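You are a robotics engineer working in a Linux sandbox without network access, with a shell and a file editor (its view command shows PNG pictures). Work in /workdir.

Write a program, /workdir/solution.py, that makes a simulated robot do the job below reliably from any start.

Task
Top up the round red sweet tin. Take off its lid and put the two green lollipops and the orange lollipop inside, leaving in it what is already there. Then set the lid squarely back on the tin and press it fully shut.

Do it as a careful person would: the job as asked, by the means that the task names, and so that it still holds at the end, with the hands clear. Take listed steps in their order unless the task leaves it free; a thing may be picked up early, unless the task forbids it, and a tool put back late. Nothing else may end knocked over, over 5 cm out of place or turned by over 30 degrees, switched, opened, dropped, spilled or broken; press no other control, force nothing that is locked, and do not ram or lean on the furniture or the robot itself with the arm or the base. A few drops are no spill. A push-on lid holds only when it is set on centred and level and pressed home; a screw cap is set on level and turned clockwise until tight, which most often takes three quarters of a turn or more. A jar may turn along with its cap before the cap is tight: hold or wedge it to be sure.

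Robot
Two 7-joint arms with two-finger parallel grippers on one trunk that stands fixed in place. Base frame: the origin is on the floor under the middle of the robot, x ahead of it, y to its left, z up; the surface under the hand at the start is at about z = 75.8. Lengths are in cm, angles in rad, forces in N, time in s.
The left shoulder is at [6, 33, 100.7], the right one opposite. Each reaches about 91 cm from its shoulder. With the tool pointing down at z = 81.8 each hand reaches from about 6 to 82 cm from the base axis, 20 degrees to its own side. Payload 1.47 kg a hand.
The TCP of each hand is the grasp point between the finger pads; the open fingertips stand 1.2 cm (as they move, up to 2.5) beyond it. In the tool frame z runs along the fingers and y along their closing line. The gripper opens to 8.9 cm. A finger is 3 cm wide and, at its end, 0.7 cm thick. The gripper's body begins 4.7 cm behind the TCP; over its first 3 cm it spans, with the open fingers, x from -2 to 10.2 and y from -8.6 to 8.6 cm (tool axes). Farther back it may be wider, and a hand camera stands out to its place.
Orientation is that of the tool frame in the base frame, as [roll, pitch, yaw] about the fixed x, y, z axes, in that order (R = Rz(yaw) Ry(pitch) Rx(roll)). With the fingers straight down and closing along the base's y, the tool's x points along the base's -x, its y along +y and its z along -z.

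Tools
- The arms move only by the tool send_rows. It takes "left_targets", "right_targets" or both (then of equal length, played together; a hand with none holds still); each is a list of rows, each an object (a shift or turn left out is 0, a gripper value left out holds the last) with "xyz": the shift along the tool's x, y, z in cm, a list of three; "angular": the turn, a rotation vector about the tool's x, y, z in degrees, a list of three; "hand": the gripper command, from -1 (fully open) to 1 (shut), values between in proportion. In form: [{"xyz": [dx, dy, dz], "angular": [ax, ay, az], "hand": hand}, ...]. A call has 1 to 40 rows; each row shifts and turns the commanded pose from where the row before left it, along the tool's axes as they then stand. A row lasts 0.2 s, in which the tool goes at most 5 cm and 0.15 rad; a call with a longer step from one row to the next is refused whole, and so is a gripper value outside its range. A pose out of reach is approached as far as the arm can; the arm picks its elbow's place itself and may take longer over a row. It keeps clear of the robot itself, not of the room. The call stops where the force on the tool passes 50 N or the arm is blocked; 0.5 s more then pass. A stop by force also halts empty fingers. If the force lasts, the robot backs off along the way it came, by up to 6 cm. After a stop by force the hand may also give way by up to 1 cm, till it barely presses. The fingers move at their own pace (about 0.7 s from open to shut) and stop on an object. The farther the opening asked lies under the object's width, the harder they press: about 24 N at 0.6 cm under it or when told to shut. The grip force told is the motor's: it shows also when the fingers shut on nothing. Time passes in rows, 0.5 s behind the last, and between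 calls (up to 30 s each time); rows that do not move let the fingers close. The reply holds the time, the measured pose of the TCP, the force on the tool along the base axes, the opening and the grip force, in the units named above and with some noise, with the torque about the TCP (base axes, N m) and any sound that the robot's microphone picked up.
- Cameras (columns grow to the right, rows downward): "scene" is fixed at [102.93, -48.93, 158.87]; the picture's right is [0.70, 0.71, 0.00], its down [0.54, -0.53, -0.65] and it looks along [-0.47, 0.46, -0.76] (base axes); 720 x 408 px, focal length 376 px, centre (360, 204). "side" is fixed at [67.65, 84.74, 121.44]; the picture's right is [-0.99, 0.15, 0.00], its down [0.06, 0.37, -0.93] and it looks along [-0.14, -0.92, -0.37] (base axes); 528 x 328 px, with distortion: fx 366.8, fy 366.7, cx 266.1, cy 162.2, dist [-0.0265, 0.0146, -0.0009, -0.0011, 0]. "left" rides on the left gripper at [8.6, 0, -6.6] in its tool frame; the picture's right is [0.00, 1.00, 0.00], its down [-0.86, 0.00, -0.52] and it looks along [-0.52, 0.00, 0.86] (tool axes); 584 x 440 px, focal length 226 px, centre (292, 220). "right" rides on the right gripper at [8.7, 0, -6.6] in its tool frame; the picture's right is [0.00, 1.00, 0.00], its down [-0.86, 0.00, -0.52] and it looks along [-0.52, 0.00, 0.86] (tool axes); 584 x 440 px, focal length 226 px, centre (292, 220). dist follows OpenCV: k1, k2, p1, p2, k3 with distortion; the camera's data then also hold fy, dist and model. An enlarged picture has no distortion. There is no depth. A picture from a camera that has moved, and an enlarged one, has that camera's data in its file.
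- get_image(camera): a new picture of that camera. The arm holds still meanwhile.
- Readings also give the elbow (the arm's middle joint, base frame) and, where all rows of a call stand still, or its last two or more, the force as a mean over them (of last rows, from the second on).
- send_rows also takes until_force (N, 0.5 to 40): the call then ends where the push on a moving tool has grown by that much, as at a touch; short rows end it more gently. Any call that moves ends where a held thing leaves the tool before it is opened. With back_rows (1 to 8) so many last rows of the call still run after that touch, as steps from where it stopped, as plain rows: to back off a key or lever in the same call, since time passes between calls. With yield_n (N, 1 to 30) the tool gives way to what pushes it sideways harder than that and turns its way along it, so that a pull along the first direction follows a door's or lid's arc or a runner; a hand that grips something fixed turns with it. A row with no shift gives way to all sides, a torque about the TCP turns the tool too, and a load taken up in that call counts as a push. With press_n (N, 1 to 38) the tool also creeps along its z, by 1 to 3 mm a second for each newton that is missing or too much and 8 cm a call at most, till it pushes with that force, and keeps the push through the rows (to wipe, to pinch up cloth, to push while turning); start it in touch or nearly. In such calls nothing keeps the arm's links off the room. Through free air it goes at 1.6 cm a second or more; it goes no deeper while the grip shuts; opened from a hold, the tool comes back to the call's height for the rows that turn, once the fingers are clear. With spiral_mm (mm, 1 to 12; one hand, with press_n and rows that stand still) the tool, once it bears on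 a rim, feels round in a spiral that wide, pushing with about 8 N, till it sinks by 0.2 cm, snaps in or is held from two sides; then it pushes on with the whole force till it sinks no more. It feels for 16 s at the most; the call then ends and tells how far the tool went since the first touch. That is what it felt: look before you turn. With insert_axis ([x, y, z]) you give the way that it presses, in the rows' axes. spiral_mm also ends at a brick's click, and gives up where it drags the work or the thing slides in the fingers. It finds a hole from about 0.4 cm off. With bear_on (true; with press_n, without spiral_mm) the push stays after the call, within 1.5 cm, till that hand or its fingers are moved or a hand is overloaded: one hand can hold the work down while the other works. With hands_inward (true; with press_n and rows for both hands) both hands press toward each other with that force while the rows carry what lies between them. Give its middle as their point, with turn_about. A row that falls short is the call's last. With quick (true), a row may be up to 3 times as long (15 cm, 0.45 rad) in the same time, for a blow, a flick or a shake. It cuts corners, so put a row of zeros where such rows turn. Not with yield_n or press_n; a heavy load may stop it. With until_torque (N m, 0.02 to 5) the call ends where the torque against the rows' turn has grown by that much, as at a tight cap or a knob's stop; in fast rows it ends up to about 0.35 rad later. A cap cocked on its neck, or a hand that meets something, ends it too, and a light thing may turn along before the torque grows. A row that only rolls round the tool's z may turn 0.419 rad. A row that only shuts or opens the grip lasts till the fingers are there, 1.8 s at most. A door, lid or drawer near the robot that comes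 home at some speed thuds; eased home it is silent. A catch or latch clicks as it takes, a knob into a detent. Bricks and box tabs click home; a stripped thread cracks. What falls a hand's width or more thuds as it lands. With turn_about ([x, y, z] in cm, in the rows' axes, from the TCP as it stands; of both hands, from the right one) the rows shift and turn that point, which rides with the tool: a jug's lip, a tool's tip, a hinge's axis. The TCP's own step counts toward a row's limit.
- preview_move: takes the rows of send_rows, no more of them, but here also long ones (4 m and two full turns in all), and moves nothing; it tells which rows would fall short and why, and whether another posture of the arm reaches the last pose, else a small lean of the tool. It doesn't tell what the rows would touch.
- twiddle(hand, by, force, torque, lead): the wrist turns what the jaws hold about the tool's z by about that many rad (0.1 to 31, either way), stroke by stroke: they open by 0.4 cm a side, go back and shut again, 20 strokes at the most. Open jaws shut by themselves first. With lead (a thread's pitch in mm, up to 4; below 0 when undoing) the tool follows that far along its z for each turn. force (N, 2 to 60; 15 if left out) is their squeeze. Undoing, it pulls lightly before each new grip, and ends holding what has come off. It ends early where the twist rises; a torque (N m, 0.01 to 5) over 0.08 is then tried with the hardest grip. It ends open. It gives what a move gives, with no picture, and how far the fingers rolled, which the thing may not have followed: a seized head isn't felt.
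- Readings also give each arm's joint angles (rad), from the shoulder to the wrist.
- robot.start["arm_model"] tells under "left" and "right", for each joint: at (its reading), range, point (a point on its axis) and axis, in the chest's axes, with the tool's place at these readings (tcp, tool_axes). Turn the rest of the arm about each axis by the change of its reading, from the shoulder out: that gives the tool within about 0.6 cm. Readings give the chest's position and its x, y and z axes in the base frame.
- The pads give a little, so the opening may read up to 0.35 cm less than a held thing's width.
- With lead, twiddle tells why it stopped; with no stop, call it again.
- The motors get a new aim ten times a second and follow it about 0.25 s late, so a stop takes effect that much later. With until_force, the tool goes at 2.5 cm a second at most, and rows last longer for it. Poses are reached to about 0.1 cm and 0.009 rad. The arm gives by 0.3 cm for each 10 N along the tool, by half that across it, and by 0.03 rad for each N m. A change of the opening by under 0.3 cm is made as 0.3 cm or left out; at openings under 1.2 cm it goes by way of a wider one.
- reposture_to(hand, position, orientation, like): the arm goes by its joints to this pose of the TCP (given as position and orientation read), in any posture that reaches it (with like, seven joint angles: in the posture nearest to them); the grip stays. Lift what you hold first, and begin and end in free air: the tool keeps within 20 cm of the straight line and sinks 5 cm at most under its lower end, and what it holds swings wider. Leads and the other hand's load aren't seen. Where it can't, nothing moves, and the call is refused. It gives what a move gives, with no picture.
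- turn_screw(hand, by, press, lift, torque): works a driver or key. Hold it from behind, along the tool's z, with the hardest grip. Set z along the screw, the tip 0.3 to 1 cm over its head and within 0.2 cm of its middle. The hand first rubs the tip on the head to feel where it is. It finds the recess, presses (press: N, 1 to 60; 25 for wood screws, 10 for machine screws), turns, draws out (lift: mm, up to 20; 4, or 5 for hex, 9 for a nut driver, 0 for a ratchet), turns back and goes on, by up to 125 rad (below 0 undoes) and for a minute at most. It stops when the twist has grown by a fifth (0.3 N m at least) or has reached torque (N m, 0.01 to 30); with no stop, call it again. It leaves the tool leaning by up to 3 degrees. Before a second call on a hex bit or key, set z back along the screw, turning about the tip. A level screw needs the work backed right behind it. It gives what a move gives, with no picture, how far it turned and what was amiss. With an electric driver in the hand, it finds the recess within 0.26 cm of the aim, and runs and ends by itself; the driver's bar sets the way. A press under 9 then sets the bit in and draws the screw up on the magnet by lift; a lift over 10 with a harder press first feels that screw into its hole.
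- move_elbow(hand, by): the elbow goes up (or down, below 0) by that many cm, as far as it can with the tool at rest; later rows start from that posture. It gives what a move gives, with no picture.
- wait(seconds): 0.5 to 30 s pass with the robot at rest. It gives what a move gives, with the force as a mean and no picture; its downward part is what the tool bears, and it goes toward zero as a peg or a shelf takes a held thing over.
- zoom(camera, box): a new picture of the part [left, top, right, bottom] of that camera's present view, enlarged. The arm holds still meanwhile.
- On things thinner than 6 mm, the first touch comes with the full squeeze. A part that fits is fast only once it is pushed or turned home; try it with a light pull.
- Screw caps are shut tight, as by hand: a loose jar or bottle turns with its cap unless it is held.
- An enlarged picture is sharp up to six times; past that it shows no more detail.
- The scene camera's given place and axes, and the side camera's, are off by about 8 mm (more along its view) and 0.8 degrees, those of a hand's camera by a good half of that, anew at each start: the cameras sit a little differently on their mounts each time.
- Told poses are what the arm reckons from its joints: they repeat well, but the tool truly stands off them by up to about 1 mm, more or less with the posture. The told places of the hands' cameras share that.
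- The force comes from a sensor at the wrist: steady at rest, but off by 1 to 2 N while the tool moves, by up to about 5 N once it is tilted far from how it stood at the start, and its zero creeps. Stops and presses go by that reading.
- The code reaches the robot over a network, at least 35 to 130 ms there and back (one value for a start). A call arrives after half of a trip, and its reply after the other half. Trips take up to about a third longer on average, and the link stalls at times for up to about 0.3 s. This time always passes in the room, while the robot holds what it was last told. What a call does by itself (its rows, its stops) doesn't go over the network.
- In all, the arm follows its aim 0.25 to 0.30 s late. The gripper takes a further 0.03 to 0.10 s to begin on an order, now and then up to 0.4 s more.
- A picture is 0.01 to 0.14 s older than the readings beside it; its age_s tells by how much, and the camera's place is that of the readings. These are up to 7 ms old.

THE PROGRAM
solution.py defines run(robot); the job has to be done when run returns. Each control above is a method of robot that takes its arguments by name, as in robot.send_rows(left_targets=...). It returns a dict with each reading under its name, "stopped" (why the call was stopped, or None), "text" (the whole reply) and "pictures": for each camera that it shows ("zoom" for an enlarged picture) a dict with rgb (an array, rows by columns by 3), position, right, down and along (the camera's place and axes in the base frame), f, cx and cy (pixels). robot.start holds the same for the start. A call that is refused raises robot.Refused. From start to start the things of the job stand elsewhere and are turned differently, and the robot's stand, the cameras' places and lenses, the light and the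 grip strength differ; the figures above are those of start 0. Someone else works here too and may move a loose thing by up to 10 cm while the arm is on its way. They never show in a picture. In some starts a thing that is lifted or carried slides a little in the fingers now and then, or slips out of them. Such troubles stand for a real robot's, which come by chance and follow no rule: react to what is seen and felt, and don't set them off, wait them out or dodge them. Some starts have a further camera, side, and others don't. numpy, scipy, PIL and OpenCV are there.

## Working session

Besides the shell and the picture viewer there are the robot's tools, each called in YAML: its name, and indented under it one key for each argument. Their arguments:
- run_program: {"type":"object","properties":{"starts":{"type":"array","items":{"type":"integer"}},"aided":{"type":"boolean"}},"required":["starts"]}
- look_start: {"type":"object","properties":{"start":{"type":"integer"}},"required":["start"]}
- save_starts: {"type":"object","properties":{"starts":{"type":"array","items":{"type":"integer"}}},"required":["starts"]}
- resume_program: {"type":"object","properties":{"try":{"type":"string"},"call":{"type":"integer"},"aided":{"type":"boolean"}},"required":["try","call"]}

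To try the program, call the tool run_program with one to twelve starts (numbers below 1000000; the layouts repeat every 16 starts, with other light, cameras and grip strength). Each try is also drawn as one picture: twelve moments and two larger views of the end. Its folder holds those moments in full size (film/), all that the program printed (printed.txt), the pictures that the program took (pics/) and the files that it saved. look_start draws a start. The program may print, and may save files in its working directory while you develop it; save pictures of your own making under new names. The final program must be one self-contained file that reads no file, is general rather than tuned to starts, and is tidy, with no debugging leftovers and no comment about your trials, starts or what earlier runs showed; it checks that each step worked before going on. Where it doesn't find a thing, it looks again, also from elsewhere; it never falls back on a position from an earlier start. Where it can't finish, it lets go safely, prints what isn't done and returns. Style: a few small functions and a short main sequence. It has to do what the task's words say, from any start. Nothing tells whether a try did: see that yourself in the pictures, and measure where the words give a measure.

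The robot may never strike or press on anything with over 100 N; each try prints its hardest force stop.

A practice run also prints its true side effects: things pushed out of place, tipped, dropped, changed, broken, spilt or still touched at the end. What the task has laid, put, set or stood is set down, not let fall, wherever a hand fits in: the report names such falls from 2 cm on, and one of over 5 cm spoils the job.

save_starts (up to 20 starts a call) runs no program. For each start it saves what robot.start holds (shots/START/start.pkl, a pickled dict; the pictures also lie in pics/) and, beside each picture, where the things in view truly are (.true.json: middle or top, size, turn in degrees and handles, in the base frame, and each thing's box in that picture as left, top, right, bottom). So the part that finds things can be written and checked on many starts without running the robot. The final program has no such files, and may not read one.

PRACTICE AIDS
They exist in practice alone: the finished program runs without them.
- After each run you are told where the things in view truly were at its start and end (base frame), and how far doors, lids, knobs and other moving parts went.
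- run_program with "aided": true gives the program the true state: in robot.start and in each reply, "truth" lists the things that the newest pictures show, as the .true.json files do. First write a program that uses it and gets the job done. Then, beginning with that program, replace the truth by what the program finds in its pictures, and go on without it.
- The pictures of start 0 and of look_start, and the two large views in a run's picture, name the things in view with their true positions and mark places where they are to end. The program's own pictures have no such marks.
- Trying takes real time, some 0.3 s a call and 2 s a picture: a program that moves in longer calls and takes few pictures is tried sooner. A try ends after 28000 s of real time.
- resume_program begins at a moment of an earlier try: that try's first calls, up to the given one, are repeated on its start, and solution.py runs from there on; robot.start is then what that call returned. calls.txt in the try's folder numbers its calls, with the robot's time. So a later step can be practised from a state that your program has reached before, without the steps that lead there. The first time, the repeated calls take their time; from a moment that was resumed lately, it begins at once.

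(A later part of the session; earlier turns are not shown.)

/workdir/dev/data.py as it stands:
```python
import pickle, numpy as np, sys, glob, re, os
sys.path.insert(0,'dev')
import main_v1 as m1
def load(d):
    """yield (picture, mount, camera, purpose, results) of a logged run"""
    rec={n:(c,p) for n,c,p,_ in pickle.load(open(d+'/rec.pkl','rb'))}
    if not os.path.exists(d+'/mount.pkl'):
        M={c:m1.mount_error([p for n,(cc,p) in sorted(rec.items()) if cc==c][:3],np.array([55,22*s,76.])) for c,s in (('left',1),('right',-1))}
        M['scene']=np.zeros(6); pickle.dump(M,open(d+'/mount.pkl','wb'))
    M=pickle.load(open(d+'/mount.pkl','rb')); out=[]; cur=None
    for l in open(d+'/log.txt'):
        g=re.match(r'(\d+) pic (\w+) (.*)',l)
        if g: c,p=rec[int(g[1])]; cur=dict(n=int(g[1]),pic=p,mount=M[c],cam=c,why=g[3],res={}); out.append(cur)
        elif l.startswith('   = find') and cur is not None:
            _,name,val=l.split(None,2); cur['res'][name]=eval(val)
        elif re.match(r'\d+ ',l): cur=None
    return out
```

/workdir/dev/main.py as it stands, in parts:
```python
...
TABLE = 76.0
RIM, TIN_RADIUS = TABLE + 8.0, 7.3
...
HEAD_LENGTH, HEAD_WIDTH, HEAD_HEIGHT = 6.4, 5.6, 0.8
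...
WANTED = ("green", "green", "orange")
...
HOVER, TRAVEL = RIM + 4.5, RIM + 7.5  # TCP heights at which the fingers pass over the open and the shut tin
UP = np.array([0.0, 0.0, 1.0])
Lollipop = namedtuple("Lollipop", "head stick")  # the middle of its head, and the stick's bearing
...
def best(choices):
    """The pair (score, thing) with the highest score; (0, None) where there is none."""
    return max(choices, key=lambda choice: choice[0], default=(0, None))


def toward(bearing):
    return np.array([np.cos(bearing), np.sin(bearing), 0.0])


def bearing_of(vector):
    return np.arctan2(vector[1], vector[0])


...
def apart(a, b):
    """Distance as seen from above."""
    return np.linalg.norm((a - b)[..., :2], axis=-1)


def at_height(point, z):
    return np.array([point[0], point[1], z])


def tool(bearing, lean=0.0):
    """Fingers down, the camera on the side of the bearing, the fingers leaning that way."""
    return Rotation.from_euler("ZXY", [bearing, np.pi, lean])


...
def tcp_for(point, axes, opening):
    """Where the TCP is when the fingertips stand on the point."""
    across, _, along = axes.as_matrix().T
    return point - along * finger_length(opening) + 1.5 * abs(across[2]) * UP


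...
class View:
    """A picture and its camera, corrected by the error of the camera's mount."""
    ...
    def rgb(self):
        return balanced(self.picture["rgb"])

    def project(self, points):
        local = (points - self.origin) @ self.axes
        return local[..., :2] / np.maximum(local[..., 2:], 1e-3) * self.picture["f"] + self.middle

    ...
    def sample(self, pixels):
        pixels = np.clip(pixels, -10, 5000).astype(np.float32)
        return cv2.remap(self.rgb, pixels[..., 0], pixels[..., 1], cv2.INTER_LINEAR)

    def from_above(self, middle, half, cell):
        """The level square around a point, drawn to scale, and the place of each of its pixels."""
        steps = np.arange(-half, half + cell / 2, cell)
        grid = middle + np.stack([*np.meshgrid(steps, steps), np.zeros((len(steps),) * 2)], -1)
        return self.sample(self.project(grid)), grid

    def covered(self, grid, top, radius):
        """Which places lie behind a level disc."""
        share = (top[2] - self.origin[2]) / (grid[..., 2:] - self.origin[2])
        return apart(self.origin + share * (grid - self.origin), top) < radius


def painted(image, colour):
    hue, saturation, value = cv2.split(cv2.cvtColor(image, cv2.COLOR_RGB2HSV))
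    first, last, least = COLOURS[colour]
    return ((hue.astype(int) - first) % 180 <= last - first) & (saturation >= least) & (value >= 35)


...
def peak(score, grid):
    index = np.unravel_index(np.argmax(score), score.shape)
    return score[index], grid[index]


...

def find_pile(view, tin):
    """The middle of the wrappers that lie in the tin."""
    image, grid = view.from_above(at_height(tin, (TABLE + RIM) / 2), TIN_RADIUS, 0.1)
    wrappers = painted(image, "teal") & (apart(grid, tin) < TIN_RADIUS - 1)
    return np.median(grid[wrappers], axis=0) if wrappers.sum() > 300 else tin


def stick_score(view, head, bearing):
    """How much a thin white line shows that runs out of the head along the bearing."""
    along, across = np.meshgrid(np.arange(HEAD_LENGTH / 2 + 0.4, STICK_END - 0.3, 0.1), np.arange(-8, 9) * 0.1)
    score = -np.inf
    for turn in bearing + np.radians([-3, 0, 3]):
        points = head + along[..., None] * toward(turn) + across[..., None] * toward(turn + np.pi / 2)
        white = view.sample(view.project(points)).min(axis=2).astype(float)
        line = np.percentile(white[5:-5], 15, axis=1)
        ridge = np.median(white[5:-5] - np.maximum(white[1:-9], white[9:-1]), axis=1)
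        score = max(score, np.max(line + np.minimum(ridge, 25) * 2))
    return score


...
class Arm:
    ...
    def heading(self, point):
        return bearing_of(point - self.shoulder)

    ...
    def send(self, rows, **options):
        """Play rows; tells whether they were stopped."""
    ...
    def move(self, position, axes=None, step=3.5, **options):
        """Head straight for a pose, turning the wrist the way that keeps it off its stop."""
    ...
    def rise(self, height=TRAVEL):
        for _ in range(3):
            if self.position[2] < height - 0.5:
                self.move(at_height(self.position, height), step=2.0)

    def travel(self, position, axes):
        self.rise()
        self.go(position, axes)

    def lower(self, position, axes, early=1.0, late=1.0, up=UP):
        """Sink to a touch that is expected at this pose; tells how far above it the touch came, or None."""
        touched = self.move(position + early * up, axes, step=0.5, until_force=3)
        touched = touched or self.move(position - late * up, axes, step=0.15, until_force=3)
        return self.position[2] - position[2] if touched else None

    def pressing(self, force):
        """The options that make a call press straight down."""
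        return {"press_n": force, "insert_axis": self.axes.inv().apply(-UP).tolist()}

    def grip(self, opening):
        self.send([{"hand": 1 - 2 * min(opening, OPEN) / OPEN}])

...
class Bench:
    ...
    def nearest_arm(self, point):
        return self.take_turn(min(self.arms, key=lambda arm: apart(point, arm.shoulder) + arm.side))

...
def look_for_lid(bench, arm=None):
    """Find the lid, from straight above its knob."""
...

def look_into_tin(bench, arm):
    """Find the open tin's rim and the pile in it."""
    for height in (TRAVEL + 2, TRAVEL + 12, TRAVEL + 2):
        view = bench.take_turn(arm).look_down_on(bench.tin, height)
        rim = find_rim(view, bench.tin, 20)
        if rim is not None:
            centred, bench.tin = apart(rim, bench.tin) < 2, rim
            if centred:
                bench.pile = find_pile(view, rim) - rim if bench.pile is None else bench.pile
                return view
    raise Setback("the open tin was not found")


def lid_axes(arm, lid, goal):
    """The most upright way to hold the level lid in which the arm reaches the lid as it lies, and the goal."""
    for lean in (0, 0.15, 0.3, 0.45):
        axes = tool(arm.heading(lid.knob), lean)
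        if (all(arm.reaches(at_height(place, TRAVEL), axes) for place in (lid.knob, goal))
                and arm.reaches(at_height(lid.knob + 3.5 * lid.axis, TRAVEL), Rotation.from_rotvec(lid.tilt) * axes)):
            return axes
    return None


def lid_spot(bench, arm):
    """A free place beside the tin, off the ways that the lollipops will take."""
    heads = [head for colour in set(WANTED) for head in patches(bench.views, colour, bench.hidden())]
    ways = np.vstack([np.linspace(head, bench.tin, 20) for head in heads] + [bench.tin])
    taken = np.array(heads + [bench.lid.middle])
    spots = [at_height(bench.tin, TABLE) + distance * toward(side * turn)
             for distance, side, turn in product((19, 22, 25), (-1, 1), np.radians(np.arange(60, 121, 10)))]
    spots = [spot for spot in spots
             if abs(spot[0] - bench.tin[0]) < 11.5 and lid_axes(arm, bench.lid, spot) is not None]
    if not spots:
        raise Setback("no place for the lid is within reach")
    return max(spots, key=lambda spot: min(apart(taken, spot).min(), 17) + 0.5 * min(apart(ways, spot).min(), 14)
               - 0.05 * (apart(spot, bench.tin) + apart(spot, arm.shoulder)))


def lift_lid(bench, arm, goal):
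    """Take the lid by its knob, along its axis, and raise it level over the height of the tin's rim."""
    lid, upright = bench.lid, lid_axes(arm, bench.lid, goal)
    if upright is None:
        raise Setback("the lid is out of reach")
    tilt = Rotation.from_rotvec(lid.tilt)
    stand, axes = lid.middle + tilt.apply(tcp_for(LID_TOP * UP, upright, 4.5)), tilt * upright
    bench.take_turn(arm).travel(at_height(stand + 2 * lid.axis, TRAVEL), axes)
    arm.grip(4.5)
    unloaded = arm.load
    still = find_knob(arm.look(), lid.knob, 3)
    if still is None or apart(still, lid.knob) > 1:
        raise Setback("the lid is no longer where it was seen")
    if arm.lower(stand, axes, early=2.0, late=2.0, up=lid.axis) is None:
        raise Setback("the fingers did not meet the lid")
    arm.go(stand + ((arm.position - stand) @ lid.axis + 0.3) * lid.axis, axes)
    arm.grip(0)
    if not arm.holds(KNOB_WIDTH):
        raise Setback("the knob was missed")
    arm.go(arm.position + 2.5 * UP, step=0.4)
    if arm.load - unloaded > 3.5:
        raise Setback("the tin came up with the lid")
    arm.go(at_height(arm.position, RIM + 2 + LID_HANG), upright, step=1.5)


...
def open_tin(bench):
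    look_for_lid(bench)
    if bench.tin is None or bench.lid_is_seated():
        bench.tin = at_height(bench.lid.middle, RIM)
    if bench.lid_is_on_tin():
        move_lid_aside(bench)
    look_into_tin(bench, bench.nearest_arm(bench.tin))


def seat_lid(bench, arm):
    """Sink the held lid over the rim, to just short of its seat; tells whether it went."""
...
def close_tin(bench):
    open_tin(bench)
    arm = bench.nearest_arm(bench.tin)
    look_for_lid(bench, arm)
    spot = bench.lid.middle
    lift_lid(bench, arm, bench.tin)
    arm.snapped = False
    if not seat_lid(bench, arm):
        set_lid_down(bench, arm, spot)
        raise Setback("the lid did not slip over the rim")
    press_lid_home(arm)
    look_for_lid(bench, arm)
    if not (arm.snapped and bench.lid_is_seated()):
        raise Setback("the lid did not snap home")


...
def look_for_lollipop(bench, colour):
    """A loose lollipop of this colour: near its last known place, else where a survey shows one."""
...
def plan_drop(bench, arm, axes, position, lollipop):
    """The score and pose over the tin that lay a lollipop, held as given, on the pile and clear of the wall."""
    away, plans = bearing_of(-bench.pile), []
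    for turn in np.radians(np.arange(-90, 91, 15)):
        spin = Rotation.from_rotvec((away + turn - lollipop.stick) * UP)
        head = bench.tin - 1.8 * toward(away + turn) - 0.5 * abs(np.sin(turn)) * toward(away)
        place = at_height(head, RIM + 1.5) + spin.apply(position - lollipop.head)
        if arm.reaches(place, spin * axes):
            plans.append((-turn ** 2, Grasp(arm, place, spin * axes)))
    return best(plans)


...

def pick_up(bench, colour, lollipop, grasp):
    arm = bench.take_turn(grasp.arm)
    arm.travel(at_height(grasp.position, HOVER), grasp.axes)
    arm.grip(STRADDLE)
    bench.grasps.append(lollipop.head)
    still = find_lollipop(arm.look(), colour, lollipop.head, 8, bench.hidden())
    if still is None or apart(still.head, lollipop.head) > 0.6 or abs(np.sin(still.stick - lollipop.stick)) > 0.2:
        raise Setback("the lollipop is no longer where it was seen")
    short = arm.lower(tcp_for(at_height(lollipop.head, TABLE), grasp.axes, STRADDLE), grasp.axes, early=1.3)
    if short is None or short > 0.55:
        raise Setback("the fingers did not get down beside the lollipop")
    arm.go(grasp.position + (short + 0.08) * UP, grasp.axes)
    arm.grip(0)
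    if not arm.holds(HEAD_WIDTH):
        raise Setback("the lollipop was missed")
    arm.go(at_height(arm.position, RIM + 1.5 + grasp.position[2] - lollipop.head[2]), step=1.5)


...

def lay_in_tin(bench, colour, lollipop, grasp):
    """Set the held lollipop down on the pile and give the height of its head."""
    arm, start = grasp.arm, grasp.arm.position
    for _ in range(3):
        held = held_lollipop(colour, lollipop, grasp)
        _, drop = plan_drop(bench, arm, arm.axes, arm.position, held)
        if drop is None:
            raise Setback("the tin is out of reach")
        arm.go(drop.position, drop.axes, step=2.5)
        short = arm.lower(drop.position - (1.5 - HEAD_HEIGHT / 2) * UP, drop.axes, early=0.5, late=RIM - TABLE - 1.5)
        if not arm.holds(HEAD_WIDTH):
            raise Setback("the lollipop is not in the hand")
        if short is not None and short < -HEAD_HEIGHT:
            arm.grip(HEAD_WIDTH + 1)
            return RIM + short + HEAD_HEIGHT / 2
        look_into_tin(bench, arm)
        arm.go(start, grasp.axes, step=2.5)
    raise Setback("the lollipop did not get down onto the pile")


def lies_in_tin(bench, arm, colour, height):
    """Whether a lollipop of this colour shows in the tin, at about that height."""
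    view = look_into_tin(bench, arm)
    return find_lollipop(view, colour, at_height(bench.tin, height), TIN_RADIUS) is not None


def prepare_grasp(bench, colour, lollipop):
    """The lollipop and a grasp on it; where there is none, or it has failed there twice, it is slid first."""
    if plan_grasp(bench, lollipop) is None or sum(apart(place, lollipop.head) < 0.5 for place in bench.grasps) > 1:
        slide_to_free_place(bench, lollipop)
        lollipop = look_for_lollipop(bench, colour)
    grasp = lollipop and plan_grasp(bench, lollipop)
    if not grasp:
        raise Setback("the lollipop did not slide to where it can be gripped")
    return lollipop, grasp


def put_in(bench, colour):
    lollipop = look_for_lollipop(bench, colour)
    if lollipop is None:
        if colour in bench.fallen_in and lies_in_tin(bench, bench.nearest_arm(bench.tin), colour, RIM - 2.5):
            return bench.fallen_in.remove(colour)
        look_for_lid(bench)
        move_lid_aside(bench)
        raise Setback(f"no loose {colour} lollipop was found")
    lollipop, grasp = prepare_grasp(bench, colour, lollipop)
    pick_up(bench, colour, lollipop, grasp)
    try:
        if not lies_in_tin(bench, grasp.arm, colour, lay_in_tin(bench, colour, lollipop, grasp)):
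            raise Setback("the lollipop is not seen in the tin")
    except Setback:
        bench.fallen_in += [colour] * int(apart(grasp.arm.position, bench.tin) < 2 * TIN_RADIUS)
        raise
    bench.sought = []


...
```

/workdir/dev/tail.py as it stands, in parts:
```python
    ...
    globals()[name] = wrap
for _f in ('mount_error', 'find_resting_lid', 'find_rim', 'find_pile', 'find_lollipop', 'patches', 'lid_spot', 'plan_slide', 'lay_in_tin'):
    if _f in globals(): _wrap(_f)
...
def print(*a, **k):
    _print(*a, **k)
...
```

View /workdir/dev/o.png

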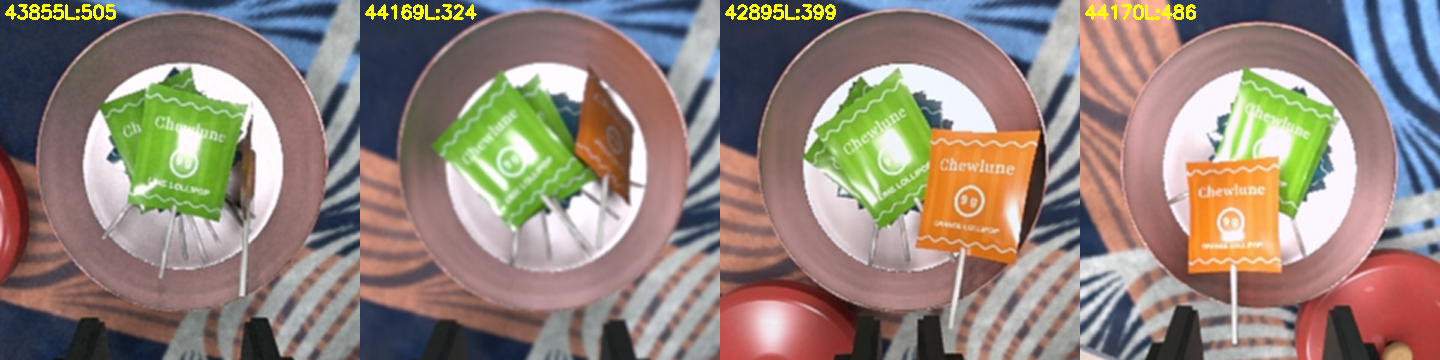

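```bash
cd /workdir; python3 - <<'EOF'
s=open('dev/main.py').read()
def rep(a,b,n=1):
    global s
    assert s.count(a)==n,(a,s.count(a)); s=s.replace(a,b)
def cut(a,b,new):
    global s
    i=s.index(a); j=s.index(b,i); s=s[:i]+new+s[j:]
cut('def find_pile(','def stick_score(','''def wrappers_in(view, tin, colour, height):
    """The places in the tin's mouth that show this colour, taken to be at that height; 100 to the square cm."""
    image, grid = view.from_above(at_height(tin, height), TIN_RADIUS, 0.1)
    return grid[painted(image, colour) & view.covered(grid, tin, TIN_RADIUS)]


def find_pile(view, tin):
    """The middle of the wrappers that the tin holds at first."""
    places = wrappers_in(view, tin, "teal", (TABLE + RIM) / 2)
    return np.median(places, axis=0) if len(places) > 300 else tin


def find_overhang(view, tin):
    """A lollipop in the tin whose stick, a thin white line, crosses the top of the wall."""
    circle = np.array([toward(turn) for turn in np.radians(np.arange(360))])
    rings = tin + np.multiply.outer(TIN_RADIUS - np.array([0.35, 0.45, 0.55]), circle)
    white = view.sample(view.project(rings)).min(axis=2).mean(axis=0) + 10
    ridge, crossing = peak(white / np.maximum(np.roll(white, 4), np.roll(white, -4)), rings[1])
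    wrappers = [wrappers_in(view, tin, colour, RIM - HEAD_HEIGHT) for colour in set(WANTED)]
    score, places = best((-np.sort(apart(places, crossing))[30], places) for places in wrappers if len(places) > 40)
    if ridge < 1.35 or places is None:
        return None
    head = places[apart(places, crossing) < HEAD_WIDTH - score].mean(axis=0)
    return Lollipop(head, bearing_of(crossing - head))


''')
rep('''    def grip(self, opening):''','''    def drag(self, stand, axes, shift, depth):
        """Put the shut fingertips on a thing, at most so far under this pose, and draw it along."""
        self.grip(0)
        self.travel(at_height(stand, TRAVEL), axes)
        short = self.lower(stand, axes, late=depth)
        if short is not None and short < 4:
            self.send([{}] * 4, **self.pressing(4))
            self.move(self.position + shift, step=0.5, **self.pressing(4))
        self.rise()

    def grip(self, opening):''')
cut('''    arm.grip(0)
    arm.travel(at_height(stand, HOVER), axes)
''','def pick_up(','''    arm.drag(stand, axes, shift, HEAD_HEIGHT)
    bench.sought = [lollipop.head + shift]


''')
rep('''def lid_axes(arm, lid, goal):''','''def settle_contents(bench, arm):
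    """Look into the tin, draw in any lollipop that lies over its rim, and give the last picture."""
    for _ in range(4):
        view = look_into_tin(bench, arm)
        lollipop = find_overhang(view, bench.tin)
        if lollipop is None:
            break
        axes = tool(arm.heading(bench.tin), 0.15)
        arm.drag(tcp_for(lollipop.head, axes, 0), axes, at_height(head_place(bench, lollipop.stick) - lollipop.head, 0), 3)
    return view


def lid_axes(arm, lid, goal):''')
rep('''def look_into_tin(bench, arm):''','''def head_place(bench, stick):
    """Where a head lies in the tin so that a stick with this bearing clears the wall."""
    away = bearing_of(-bench.pile)
    return bench.tin - 1.8 * toward(stick) - 0.5 * abs(np.sin(stick - away)) * toward(away)


def look_into_tin(bench, arm):''')
rep('''        head = bench.tin - 1.8 * toward(away + turn) - 0.5 * abs(np.sin(turn)) * toward(away)
        place = at_height(head, RIM + 1.5) + spin''','''        place = head_place(bench, away + turn) + 1.5 * UP + spin''')
rep('''    look_into_tin(bench, bench.nearest_arm(bench.tin))


def seat_lid''','''    settle_contents(bench, lid_carrier(bench))


def seat_lid''')
rep('''def lid_spot(bench, arm):''','''def lid_carrier(bench):
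    """The arm nearest to the tin of those that can carry the lid there."""
    return min(bench.arms, key=lambda arm: (lid_axes(arm, bench.lid, bench.tin) is None,
                                            apart(bench.tin, arm.shoulder) + arm.side))


def lid_spot(bench, arm):''')
rep('''    arm = bench.nearest_arm(bench.tin)
    look_for_lid(bench, arm)
''','''    arm = lid_carrier(bench)
    look_for_lid(bench, arm)
''')
rep('''on the pile and give the height of its head."""''','''on the pile."""''')
rep('''            arm.grip(HEAD_WIDTH + 1)
            return RIM + short + HEAD_HEIGHT / 2
''','''            return arm.grip(HEAD_WIDTH + 1)
''')
cut('def lies_in_tin(','def prepare_grasp(','''def lies_in_tin(bench, arm, colour):
    """Whether a wrapper of this colour shows in the tin, if only by its edge."""
    return len(wrappers_in(settle_contents(bench, arm), bench.tin, colour, RIM)) > 40


''')
rep('''    lollipop = look_for_lollipop(bench, colour)
    if lollipop is None:
        if colour in bench.fallen_in and lies_in_tin(bench, bench.nearest_arm(bench.tin), colour, RIM - 2.5):
''','''    fell_in = colour in bench.fallen_in and lies_in_tin(bench, bench.nearest_arm(bench.tin), colour)
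    lollipop = look_for_lollipop(bench, colour)
    if lollipop is None:
        if fell_in:
''')
rep('''        if not lies_in_tin(bench, grasp.arm, colour, lay_in_tin(bench, colour, lollipop, grasp)):
''','''        lay_in_tin(bench, colour, lollipop, grasp)
        if not lies_in_tin(bench, grasp.arm, colour):
''')
open('dev/main.py','w').write(s)
t=open('dev/tail.py').read()
t=t.replace("'lay_in_tin'):","'find_overhang'):")
open('dev/tail.py','w').write(t)
EOF
cat > dev/t4.py <<'EOF'
import sys; sys.path.insert(0,'dev')
from data import *; from main import *
from PIL import Image
ims=[]; n=0; seen=set(); piles=[]
for d in sorted(glob.glob('runs/02[134]_*')):
    for r in load(d):
        if not r['res'].get('find_rim') or 'look_into' not in r['why']: continue
        v=View(r['pic'],r['mount']); tin=np.array(r['res']['find_rim']); o=find_overhang(v,tin); n+=1
        if r['res'].get('find_pile'): piles.append(apart(find_pile(v,tin),np.array(r['res']['find_pile'])))
        if o is not None and (d not in seen or r['n']>500):
            seen.add(d); im=v.rgb.copy(); cv2.line(im,tuple(v.project(o.head).astype(int).tolist()),tuple(v.project(o.head+3*toward(o.stick)).astype(int).tolist()),(0,0,255),2)
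            cv2.circle(im,tuple(v.project(o.head).astype(int).tolist()),4,(0,0,255),-1)
            ims.append(cv2.getRectSubPix(im,(260,260),tuple(map(float,v.project(tin))))); print(d,r['n'])
print(n,max(piles))
while len(ims)%5: ims.append(ims[0]*0)
Image.fromarray(np.vstack([np.hstack(ims[i:i+5]) for i in range(0,len(ims),5)])).save('dev/o.png')
EOF
python3 dev/t4.py; cat dev/main.py dev/tail.py dev/inj.py > solution.py
```

```text
runs/024_start42895 123
runs/024_start43210 173
runs/024_start43210 503
runs/024_start43210 563
runs/024_start43527 123
runs/024_start43855 124
runs/024_start43855 505
runs/024_start44169 144
runs/024_start44170 124
264 0.20000000000003126
```

View /workdir/dev/o.png

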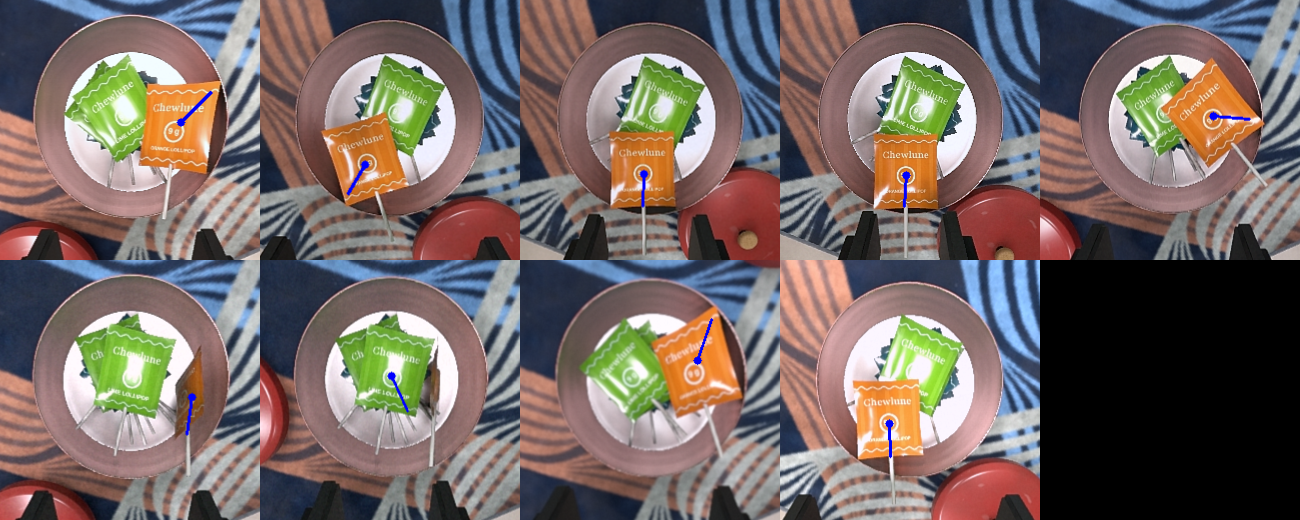

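```bash
cd /workdir; python3 - <<'EOF'
s=open('dev/main.py').read()
def rep(a,b,n=1):
    global s
    assert s.count(a)==n,(a,s.count(a)); s=s.replace(a,b)
rep('''.min(axis=2).mean(axis=0) + 10
    ridge, crossing = peak(white / np.maximum(np.roll(white, 4), np.roll(white, -4)), rings[1])
''','''.min(axis=2).mean(axis=0)
    beside = np.maximum(np.roll(white, 4), np.roll(white, -4)).clip(np.median(white) + 1)
    ridge, crossing = peak(white / beside, rings[1])
''')
rep("ridge < 1.35","ridge < 1.3")
open('dev/main.py','w').write(s)
EOF
python3 dev/t4.py; cat dev/main.py dev/tail.py dev/inj.py > solution.py
```

```text
runs/024_start42895 123
runs/024_start43210 173
runs/024_start43210 503
runs/024_start43210 563
runs/024_start43527 123
runs/024_start43855 124
runs/024_start43855 505
runs/024_start44169 144
runs/024_start44170 124
264 0.20000000000003126
```

View /workdir/dev/o.png

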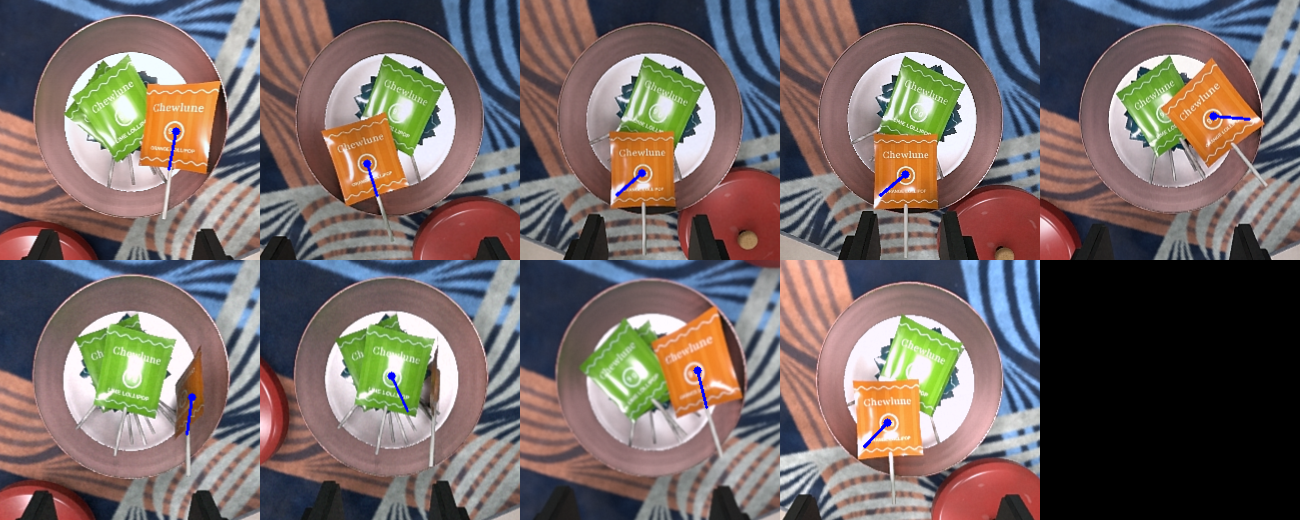

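```bash
cd /workdir; cat > dev/t5.py <<'EOF'
import sys; sys.path.insert(0,'dev')
from data import *; from main import *
from PIL import Image
ims=[]
for d,n in (('44170',124),('43527',123),('43210',503),('42895',123)):
    r=[r for r in load('runs/024_start'+d) if r['n']==n][0]
    v=View(r['pic'],r['mount']); tin=np.array(r['res']['find_rim'])
    circle = np.array([toward(turn) for turn in np.radians(np.arange(360))])
    rings = tin + np.multiply.outer(np.arange(8,5,-0.05), circle)
    im=v.sample(v.project(rings)); im[21,::6]=im[25,::6]=(0,0,255); ims.append(cv2.resize(im,None,fx=4,fy=3))
    white=v.sample(v.project(tin + np.multiply.outer(TIN_RADIUS - np.array([0.35, 0.45, 0.55]), circle))).min(axis=2).mean(axis=0)
    ridge=white/np.maximum(np.roll(white, 4), np.roll(white, -4)).clip(np.median(white) + 1)
    print(d,np.median(white),[(int(i),round(float(ridge[i]),2),int(white[i])) for i in np.argsort(-ridge)[:6]])
Image.fromarray(np.vstack(ims)).save('dev/o.png')
EOF
python3 dev/t5.py
```

```text
44170 122.66666666666666 [(167, 1.97, 244), (193, 1.96, 242), (192, 1.94, 240), (166, 1.42, 175), (194, 1.36, 168), (168, 1.28, 158)]
43527 100.0 [(248, 2.37, 239), (247, 2.35, 237), (249, 2.11, 212), (220, 1.97, 199), (246, 1.75, 180), (219, 1.69, 170)]
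43210 88.0 [(178, 2.5, 222), (177, 2.48, 220), (201, 2.21, 196), (179, 1.67, 149), (202, 1.61, 143), (200, 1.37, 121)]
42895 98.66666666666667 [(177, 1.67, 222), (178, 1.64, 213), (266, 1.35, 134), (176, 1.26, 170), (189, 1.08, 113), (188, 1.05, 111)]
```

View /workdir/dev/o.png

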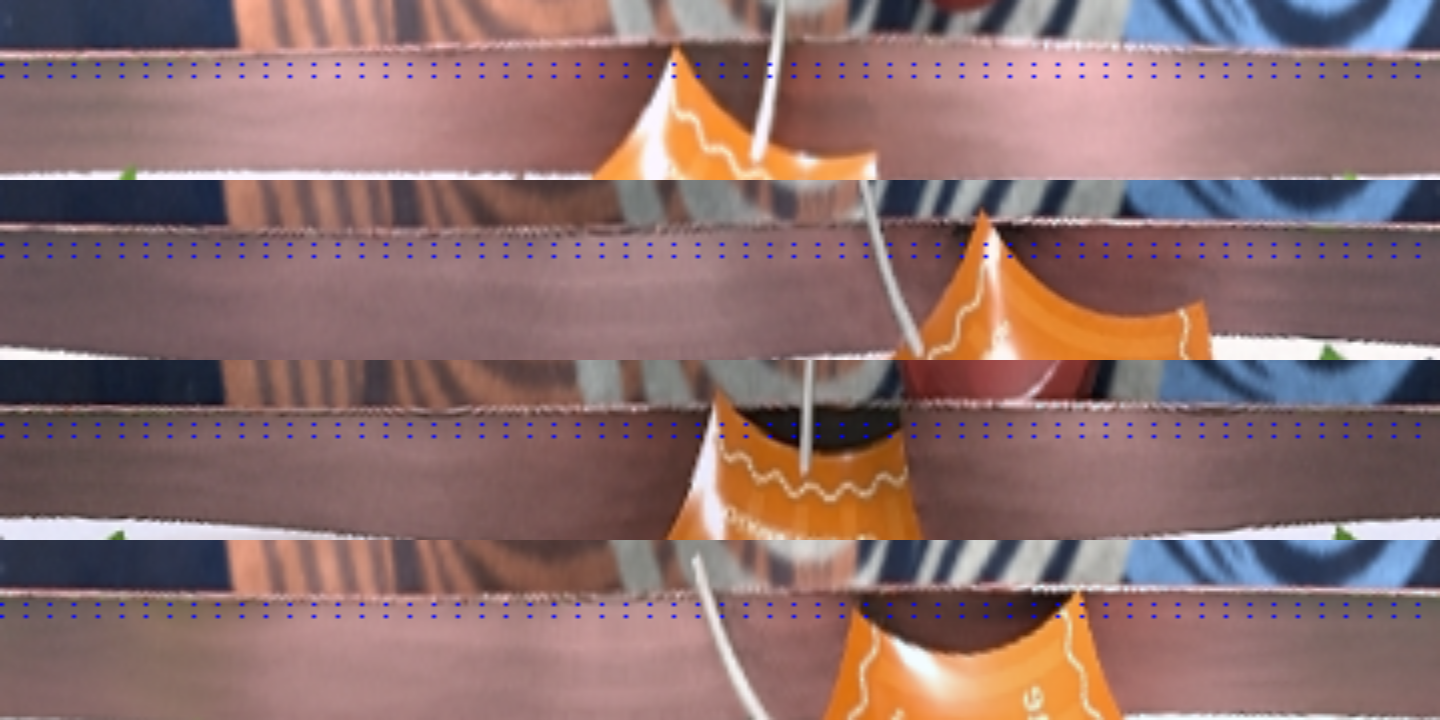

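run_program:
  starts: [41290,43210,44170,41935,42895,43855,43527,44169]

```text
start 41290: the program ran to its end; ended at 273 s after 154 calls; force stops 0; side effects: none; picture: runs/025_start41290/film.png
truly, at the start (base frame, cm): sweet tin middle [63.0, -5.0, 80.0], turned -90.0 degrees; lollipop middle [63.9, 11.8, 76.4], turned 30.0 degrees; lollipop middle [79.4, 23.7, 76.4], turned -166.0 degrees; lollipop middle [49.1, -4.7, 76.4], turned -62.0 degrees; lid middle [63.0, -5.0, 84.8], turned -90.0 degrees
truly, at the end (base frame, cm): sweet tin middle [63.0, -5.0, 80.0], turned -90.0 degrees; lollipop middle [62.8, -5.2, 80.8], turned -176.0 degrees; lollipop middle [62.6, -5.1, 81.6], turned -176.0 degrees; lollipop middle [63.1, -3.7, 82.3], turned 161.0 degrees; lid middle [63.0, -5.0, 84.8], turned -90.0 degrees; lollipop gift pack middle [47.2, -75.8, 90.0], turned -5.0 degrees
Setback: injected: the held thing left the tool
Done: the lollipops are in and the lid is shut.

start 43210: the program ran to its end; ended at 266 s after 165 calls; force stops 0; side effects: none; picture: runs/025_start43210/film.png
truly, at the start (base frame, cm): sweet tin middle [63.0, -5.0, 80.0], turned -90.0 degrees; lollipop middle [63.9, 11.8, 76.4], turned 30.0 degrees; lollipop middle [79.4, 23.7, 76.4], turned -166.0 degrees; lollipop middle [49.1, -4.7, 76.4], turned -62.0 degrees; lid middle [63.0, -5.0, 84.8], turned -90.0 degrees
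truly, at the end (base frame, cm): sweet tin middle [63.0, -5.0, 80.0], turned -90.0 degrees; lollipop middle [62.9, -5.0, 80.8], turned -176.0 degrees; tin top [63.0, -5.0, 76.4], turned -90.0 degrees; lollipop middle [63.9, -5.2, 81.6], turned -177.0 degrees; lollipop middle [60.1, -5.0, 81.6], turned -110.0 degrees; lid middle [63.0, -5.0, 84.8], turned -90.0 degrees; lollipop gift pack middle [47.2, -75.8, 90.0], turned -5.0 degrees
Setback: injected: the held thing left the tool
Done: the lollipops are in and the lid is shut.

start 44170: the program ran to its end; ended at 374 s after 227 calls; force stops 0; side effects: none; picture: runs/025_start44170/film.png
truly, at the start (base frame, cm): sweet tin middle [63.0, -5.0, 80.0], turned -90.0 degrees; lollipop middle [63.9, 11.8, 76.4], turned 30.0 degrees; lollipop middle [79.4, 23.7, 76.4], turned -166.0 degrees; lollipop middle [49.1, -4.7, 76.4], turned -62.0 degrees; lid middle [63.0, -5.0, 84.8], turned -90.0 degrees
truly, at the end (base frame, cm): sweet tin middle [65.0, -5.7, 80.0], turned -95.0 degrees; lollipop middle [64.8, -8.4, 80.9], turned -161.0 degrees; lollipop middle [65.0, -3.1, 80.6], turned -132.0 degrees; lollipop middle [61.4, -4.7, 81.2], turned 93.0 degrees; lid middle [65.0, -5.7, 84.8], turned -90.0 degrees; lollipop middle [65.8, -5.9, 79.9], turned 127.0 degrees; lollipop gift pack middle [47.2, -75.8, 90.0], turned -5.0 degrees
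Setback: injected: the held thing left the tool
Done: the lollipops are in and the lid is shut.

start 41935: the program ran to its end; ended at 297 s after 170 calls; force stops 0; side effects: none; picture: runs/025_start41935/film.png
truly, at the start (base frame, cm): sweet tin middle [58.0, 5.0, 80.0], turned -90.0 degrees; lollipop middle [61.4, 42.3, 76.4], turned -170.0 degrees; lollipop middle [69.2, 26.8, 76.4], turned -114.0 degrees; lollipop middle [42.3, -17.2, 76.4], turned 19.0 degrees; lid middle [58.0, 5.0, 84.8], turned -90.0 degrees
truly, at the end (base frame, cm): sweet tin middle [58.1, 5.0, 80.0], turned -90.0 degrees; lollipop middle [57.5, 5.7, 81.6], turned 177.0 degrees; lollipop middle [58.1, 5.4, 80.8], turned -165.0 degrees; lollipop middle [57.0, 1.9, 81.0], turned 138.0 degrees; lollipop gift pack middle [42.2, -65.8, 90.0], turned -5.0 degrees; lollipop gift pack middle [42.2, -65.5, 86.0], turned 180.0 degrees; lollipop gift pack middle [42.2, -65.1, 82.0], turned -10.0 degrees; lollipop gift pack middle [69.2, -61.0, 98.0], turned 10.0 degrees; lid middle [58.1, 5.0, 84.8], turned -90.0 degrees; lollipop gift pack middle [69.2, -61.5, 94.0], turned 178.0 degrees; lollipop gift pack middle [42.2, -65.0, 78.0], turned 180.0 degrees; lollipop gift pack middle [69.2, -62.4, 90.0], turned 5.0 degrees; lollipop middle [58.3, 6.6, 80.0], turned 139.0 degrees; lollipop middle [58.3, 3.8, 79.2], turned -140.0 degrees; lollipop middle [57.9, 5.7, 78.4], turned 160.0 degrees; lollipop gift pack middle [69.2, -62.7, 86.0], turned -170.0 degrees
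Setback: the lollipop was missed
Setback: injected: the held thing left the tool
Done: the lollipops are in and the lid is shut.

start 42895: the program ran to its end; ended at 289 s after 174 calls; force stops 0; side effects: none; picture: runs/025_start42895/film.png
truly, at the start (base frame, cm): sweet tin middle [58.0, 5.0, 80.0], turned -90.0 degrees; lollipop middle [61.4, 42.3, 76.4], turned -170.0 degrees; lollipop middle [69.2, 26.8, 76.4], turned -114.0 degrees; lollipop middle [42.3, -17.2, 76.4], turned 19.0 degrees; lid middle [58.0, 5.0, 84.8], turned -90.0 degrees
truly, at the end (base frame, cm): sweet tin middle [58.1, 4.9, 80.0], turned -90.0 degrees; lollipop middle [57.9, 5.5, 81.5], turned 174.0 degrees; tin top [58.1, 4.9, 76.4], turned -90.0 degrees; lollipop middle [58.2, 5.2, 80.8], turned -159.0 degrees; lollipop middle [57.1, 1.8, 81.0], turned 138.0 degrees; lollipop gift pack middle [42.2, -65.8, 90.0], turned -5.0 degrees; lollipop gift pack middle [42.2, -65.5, 86.0], turned 180.0 degrees; lollipop gift pack middle [69.2, -61.0, 98.0], turned 10.0 degrees; lollipop gift pack middle [42.2, -65.1, 82.0], turned -10.0 degrees; lid middle [58.1, 4.9, 84.8], turned -88.0 degrees; lollipop gift pack middle [69.2, -61.5, 94.0], turned 178.0 degrees; lollipop gift pack middle [42.2, -65.0, 78.0], turned 180.0 degrees; lollipop gift pack middle [69.2, -62.4, 90.0], turned 5.0 degrees; lollipop middle [58.3, 6.5, 80.0], turned 140.0 degrees; lollipop middle [58.3, 3.7, 79.2], turned -140.0 degrees; lollipop middle [57.9, 5.7, 78.4], turned 160.0 degrees
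Setback: the lollipop was missed
Setback: injected: the held thing left the tool
Done: the lollipops are in and the lid is shut.

start 43855: the program ran to its end; ended at 253 s after 155 calls; force stops 0; side effects: none; picture: runs/025_start43855/film.png
truly, at the start (base frame, cm): sweet tin middle [58.0, 5.0, 80.0], turned -90.0 degrees; lollipop middle [61.4, 42.3, 76.4], turned -170.0 degrees; lollipop middle [69.2, 26.8, 76.4], turned -114.0 degrees; lollipop middle [42.3, -17.2, 76.4], turned 19.0 degrees; lid middle [58.0, 5.0, 84.8], turned -90.0 degrees
truly, at the end (base frame, cm): sweet tin middle [58.0, 5.0, 80.0], turned -90.0 degrees; lollipop middle [57.5, 5.4, 81.6], turned 171.0 degrees; lollipop middle [58.0, 5.2, 80.8], turned -170.0 degrees; lollipop middle [56.5, 1.2, 81.1], turned 155.0 degrees; lollipop gift pack middle [42.2, -65.8, 90.0], turned -5.0 degrees; lollipop gift pack middle [42.2, -65.5, 86.0], turned -180.0 degrees; lollipop gift pack middle [42.2, -65.1, 82.0], turned -10.0 degrees; lid middle [58.0, 5.0, 84.8], turned -90.0 degrees; lollipop gift pack middle [42.2, -65.0, 78.0], turned 180.0 degrees; lollipop middle [58.3, 6.4, 80.0], turned 139.0 degrees
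Setback: injected: the held thing left the tool
Done: the lollipops are in and the lid is shut.

start 43527: the program ran to its end; ended at 279 s after 168 calls; force stops 0; side effects: none; picture: runs/025_start43527/film.png
truly, at the start (base frame, cm): sweet tin middle [58.0, 5.0, 80.0], turned -90.0 degrees; lollipop middle [41.5, 15.4, 76.4], turned -176.0 degrees; lollipop middle [71.3, 28.1, 76.4], turned 156.0 degrees; lollipop middle [47.1, -23.4, 76.4], turned -48.0 degrees; lid middle [58.0, 5.0, 84.8], turned -90.0 degrees
truly, at the end (base frame, cm): sweet tin middle [58.1, 4.9, 80.0], turned -90.0 degrees; lollipop middle [57.9, 5.0, 80.8], turned -178.0 degrees; lollipop middle [57.9, 5.7, 81.6], turned 175.0 degrees; lollipop middle [56.6, 1.2, 81.1], turned 156.0 degrees; lollipop gift pack middle [42.2, -65.8, 90.0], turned -5.0 degrees; lollipop gift pack middle [42.2, -65.5, 86.0], turned 180.0 degrees; lollipop gift pack middle [42.2, -65.1, 82.0], turned -10.0 degrees; lollipop gift pack middle [69.2, -61.0, 98.0], turned 10.0 degrees; lid middle [58.1, 4.9, 84.8], turned -89.0 degrees; lollipop gift pack middle [69.2, -61.5, 94.0], turned 178.0 degrees; lollipop gift pack middle [42.2, -65.0, 78.0], turned 180.0 degrees; lollipop gift pack middle [69.2, -62.4, 90.0], turned 5.0 degrees; lollipop middle [58.3, 6.4, 80.0], turned 139.0 degrees; lollipop gift pack middle [69.2, -62.7, 86.0], turned -170.0 degrees
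Setback: the fingers did not get down beside the lollipop
Setback: injected: the held thing left the tool
Done: the lollipops are in and the lid is shut.

start 44169: the program ran to its end; ended at 454 s after 280 calls; force stops 0; side effects: none; picture: runs/025_start44169/film.png
truly, at the start (base frame, cm): sweet tin middle [58.0, 5.0, 80.0], turned -90.0 degrees; lollipop middle [49.6, 28.0, 76.4], turned -178.0 degrees; lollipop middle [65.7, 35.0, 76.4], turned 2.0 degrees; lollipop middle [49.6, -34.5, 76.4], turned 73.0 degrees; lid middle [58.0, 5.0, 84.8], turned -90.0 degrees
truly, at the end (base frame, cm): sweet tin middle [57.9, 4.9, 80.0], turned -89.0 degrees; lollipop middle [57.6, 7.0, 80.8], turned 177.0 degrees; lollipop middle [57.2, 7.0, 81.5], turned -177.0 degrees; lollipop middle [57.0, 2.4, 80.7], turned 128.0 degrees; lollipop gift pack middle [42.2, -65.8, 90.0], turned -5.0 degrees; lollipop gift pack middle [42.2, -65.5, 86.0], turned 180.0 degrees; lollipop gift pack middle [42.2, -65.1, 82.0], turned -10.0 degrees; lollipop gift pack middle [69.2, -61.0, 98.0], turned 10.0 degrees; lid middle [57.9, 4.9, 84.8], turned -91.0 degrees; lollipop gift pack middle [69.2, -61.5, 94.0], turned 178.0 degrees; lollipop gift pack middle [42.2, -65.0, 78.0], turned 180.0 degrees; lollipop gift pack middle [69.2, -62.4, 90.0], turned 5.0 degrees; lollipop middle [58.4, 7.3, 80.0], turned 133.0 degrees; lollipop middle [57.8, 6.0, 78.4], turned 157.0 degrees; lollipop gift pack middle [69.2, -62.7, 86.0], turned -170.0 degrees
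Setback: injected: the held thing left the tool
Setback: the lid did not slip over the rim
Done: the lollipops are in and the lid is shut.
```

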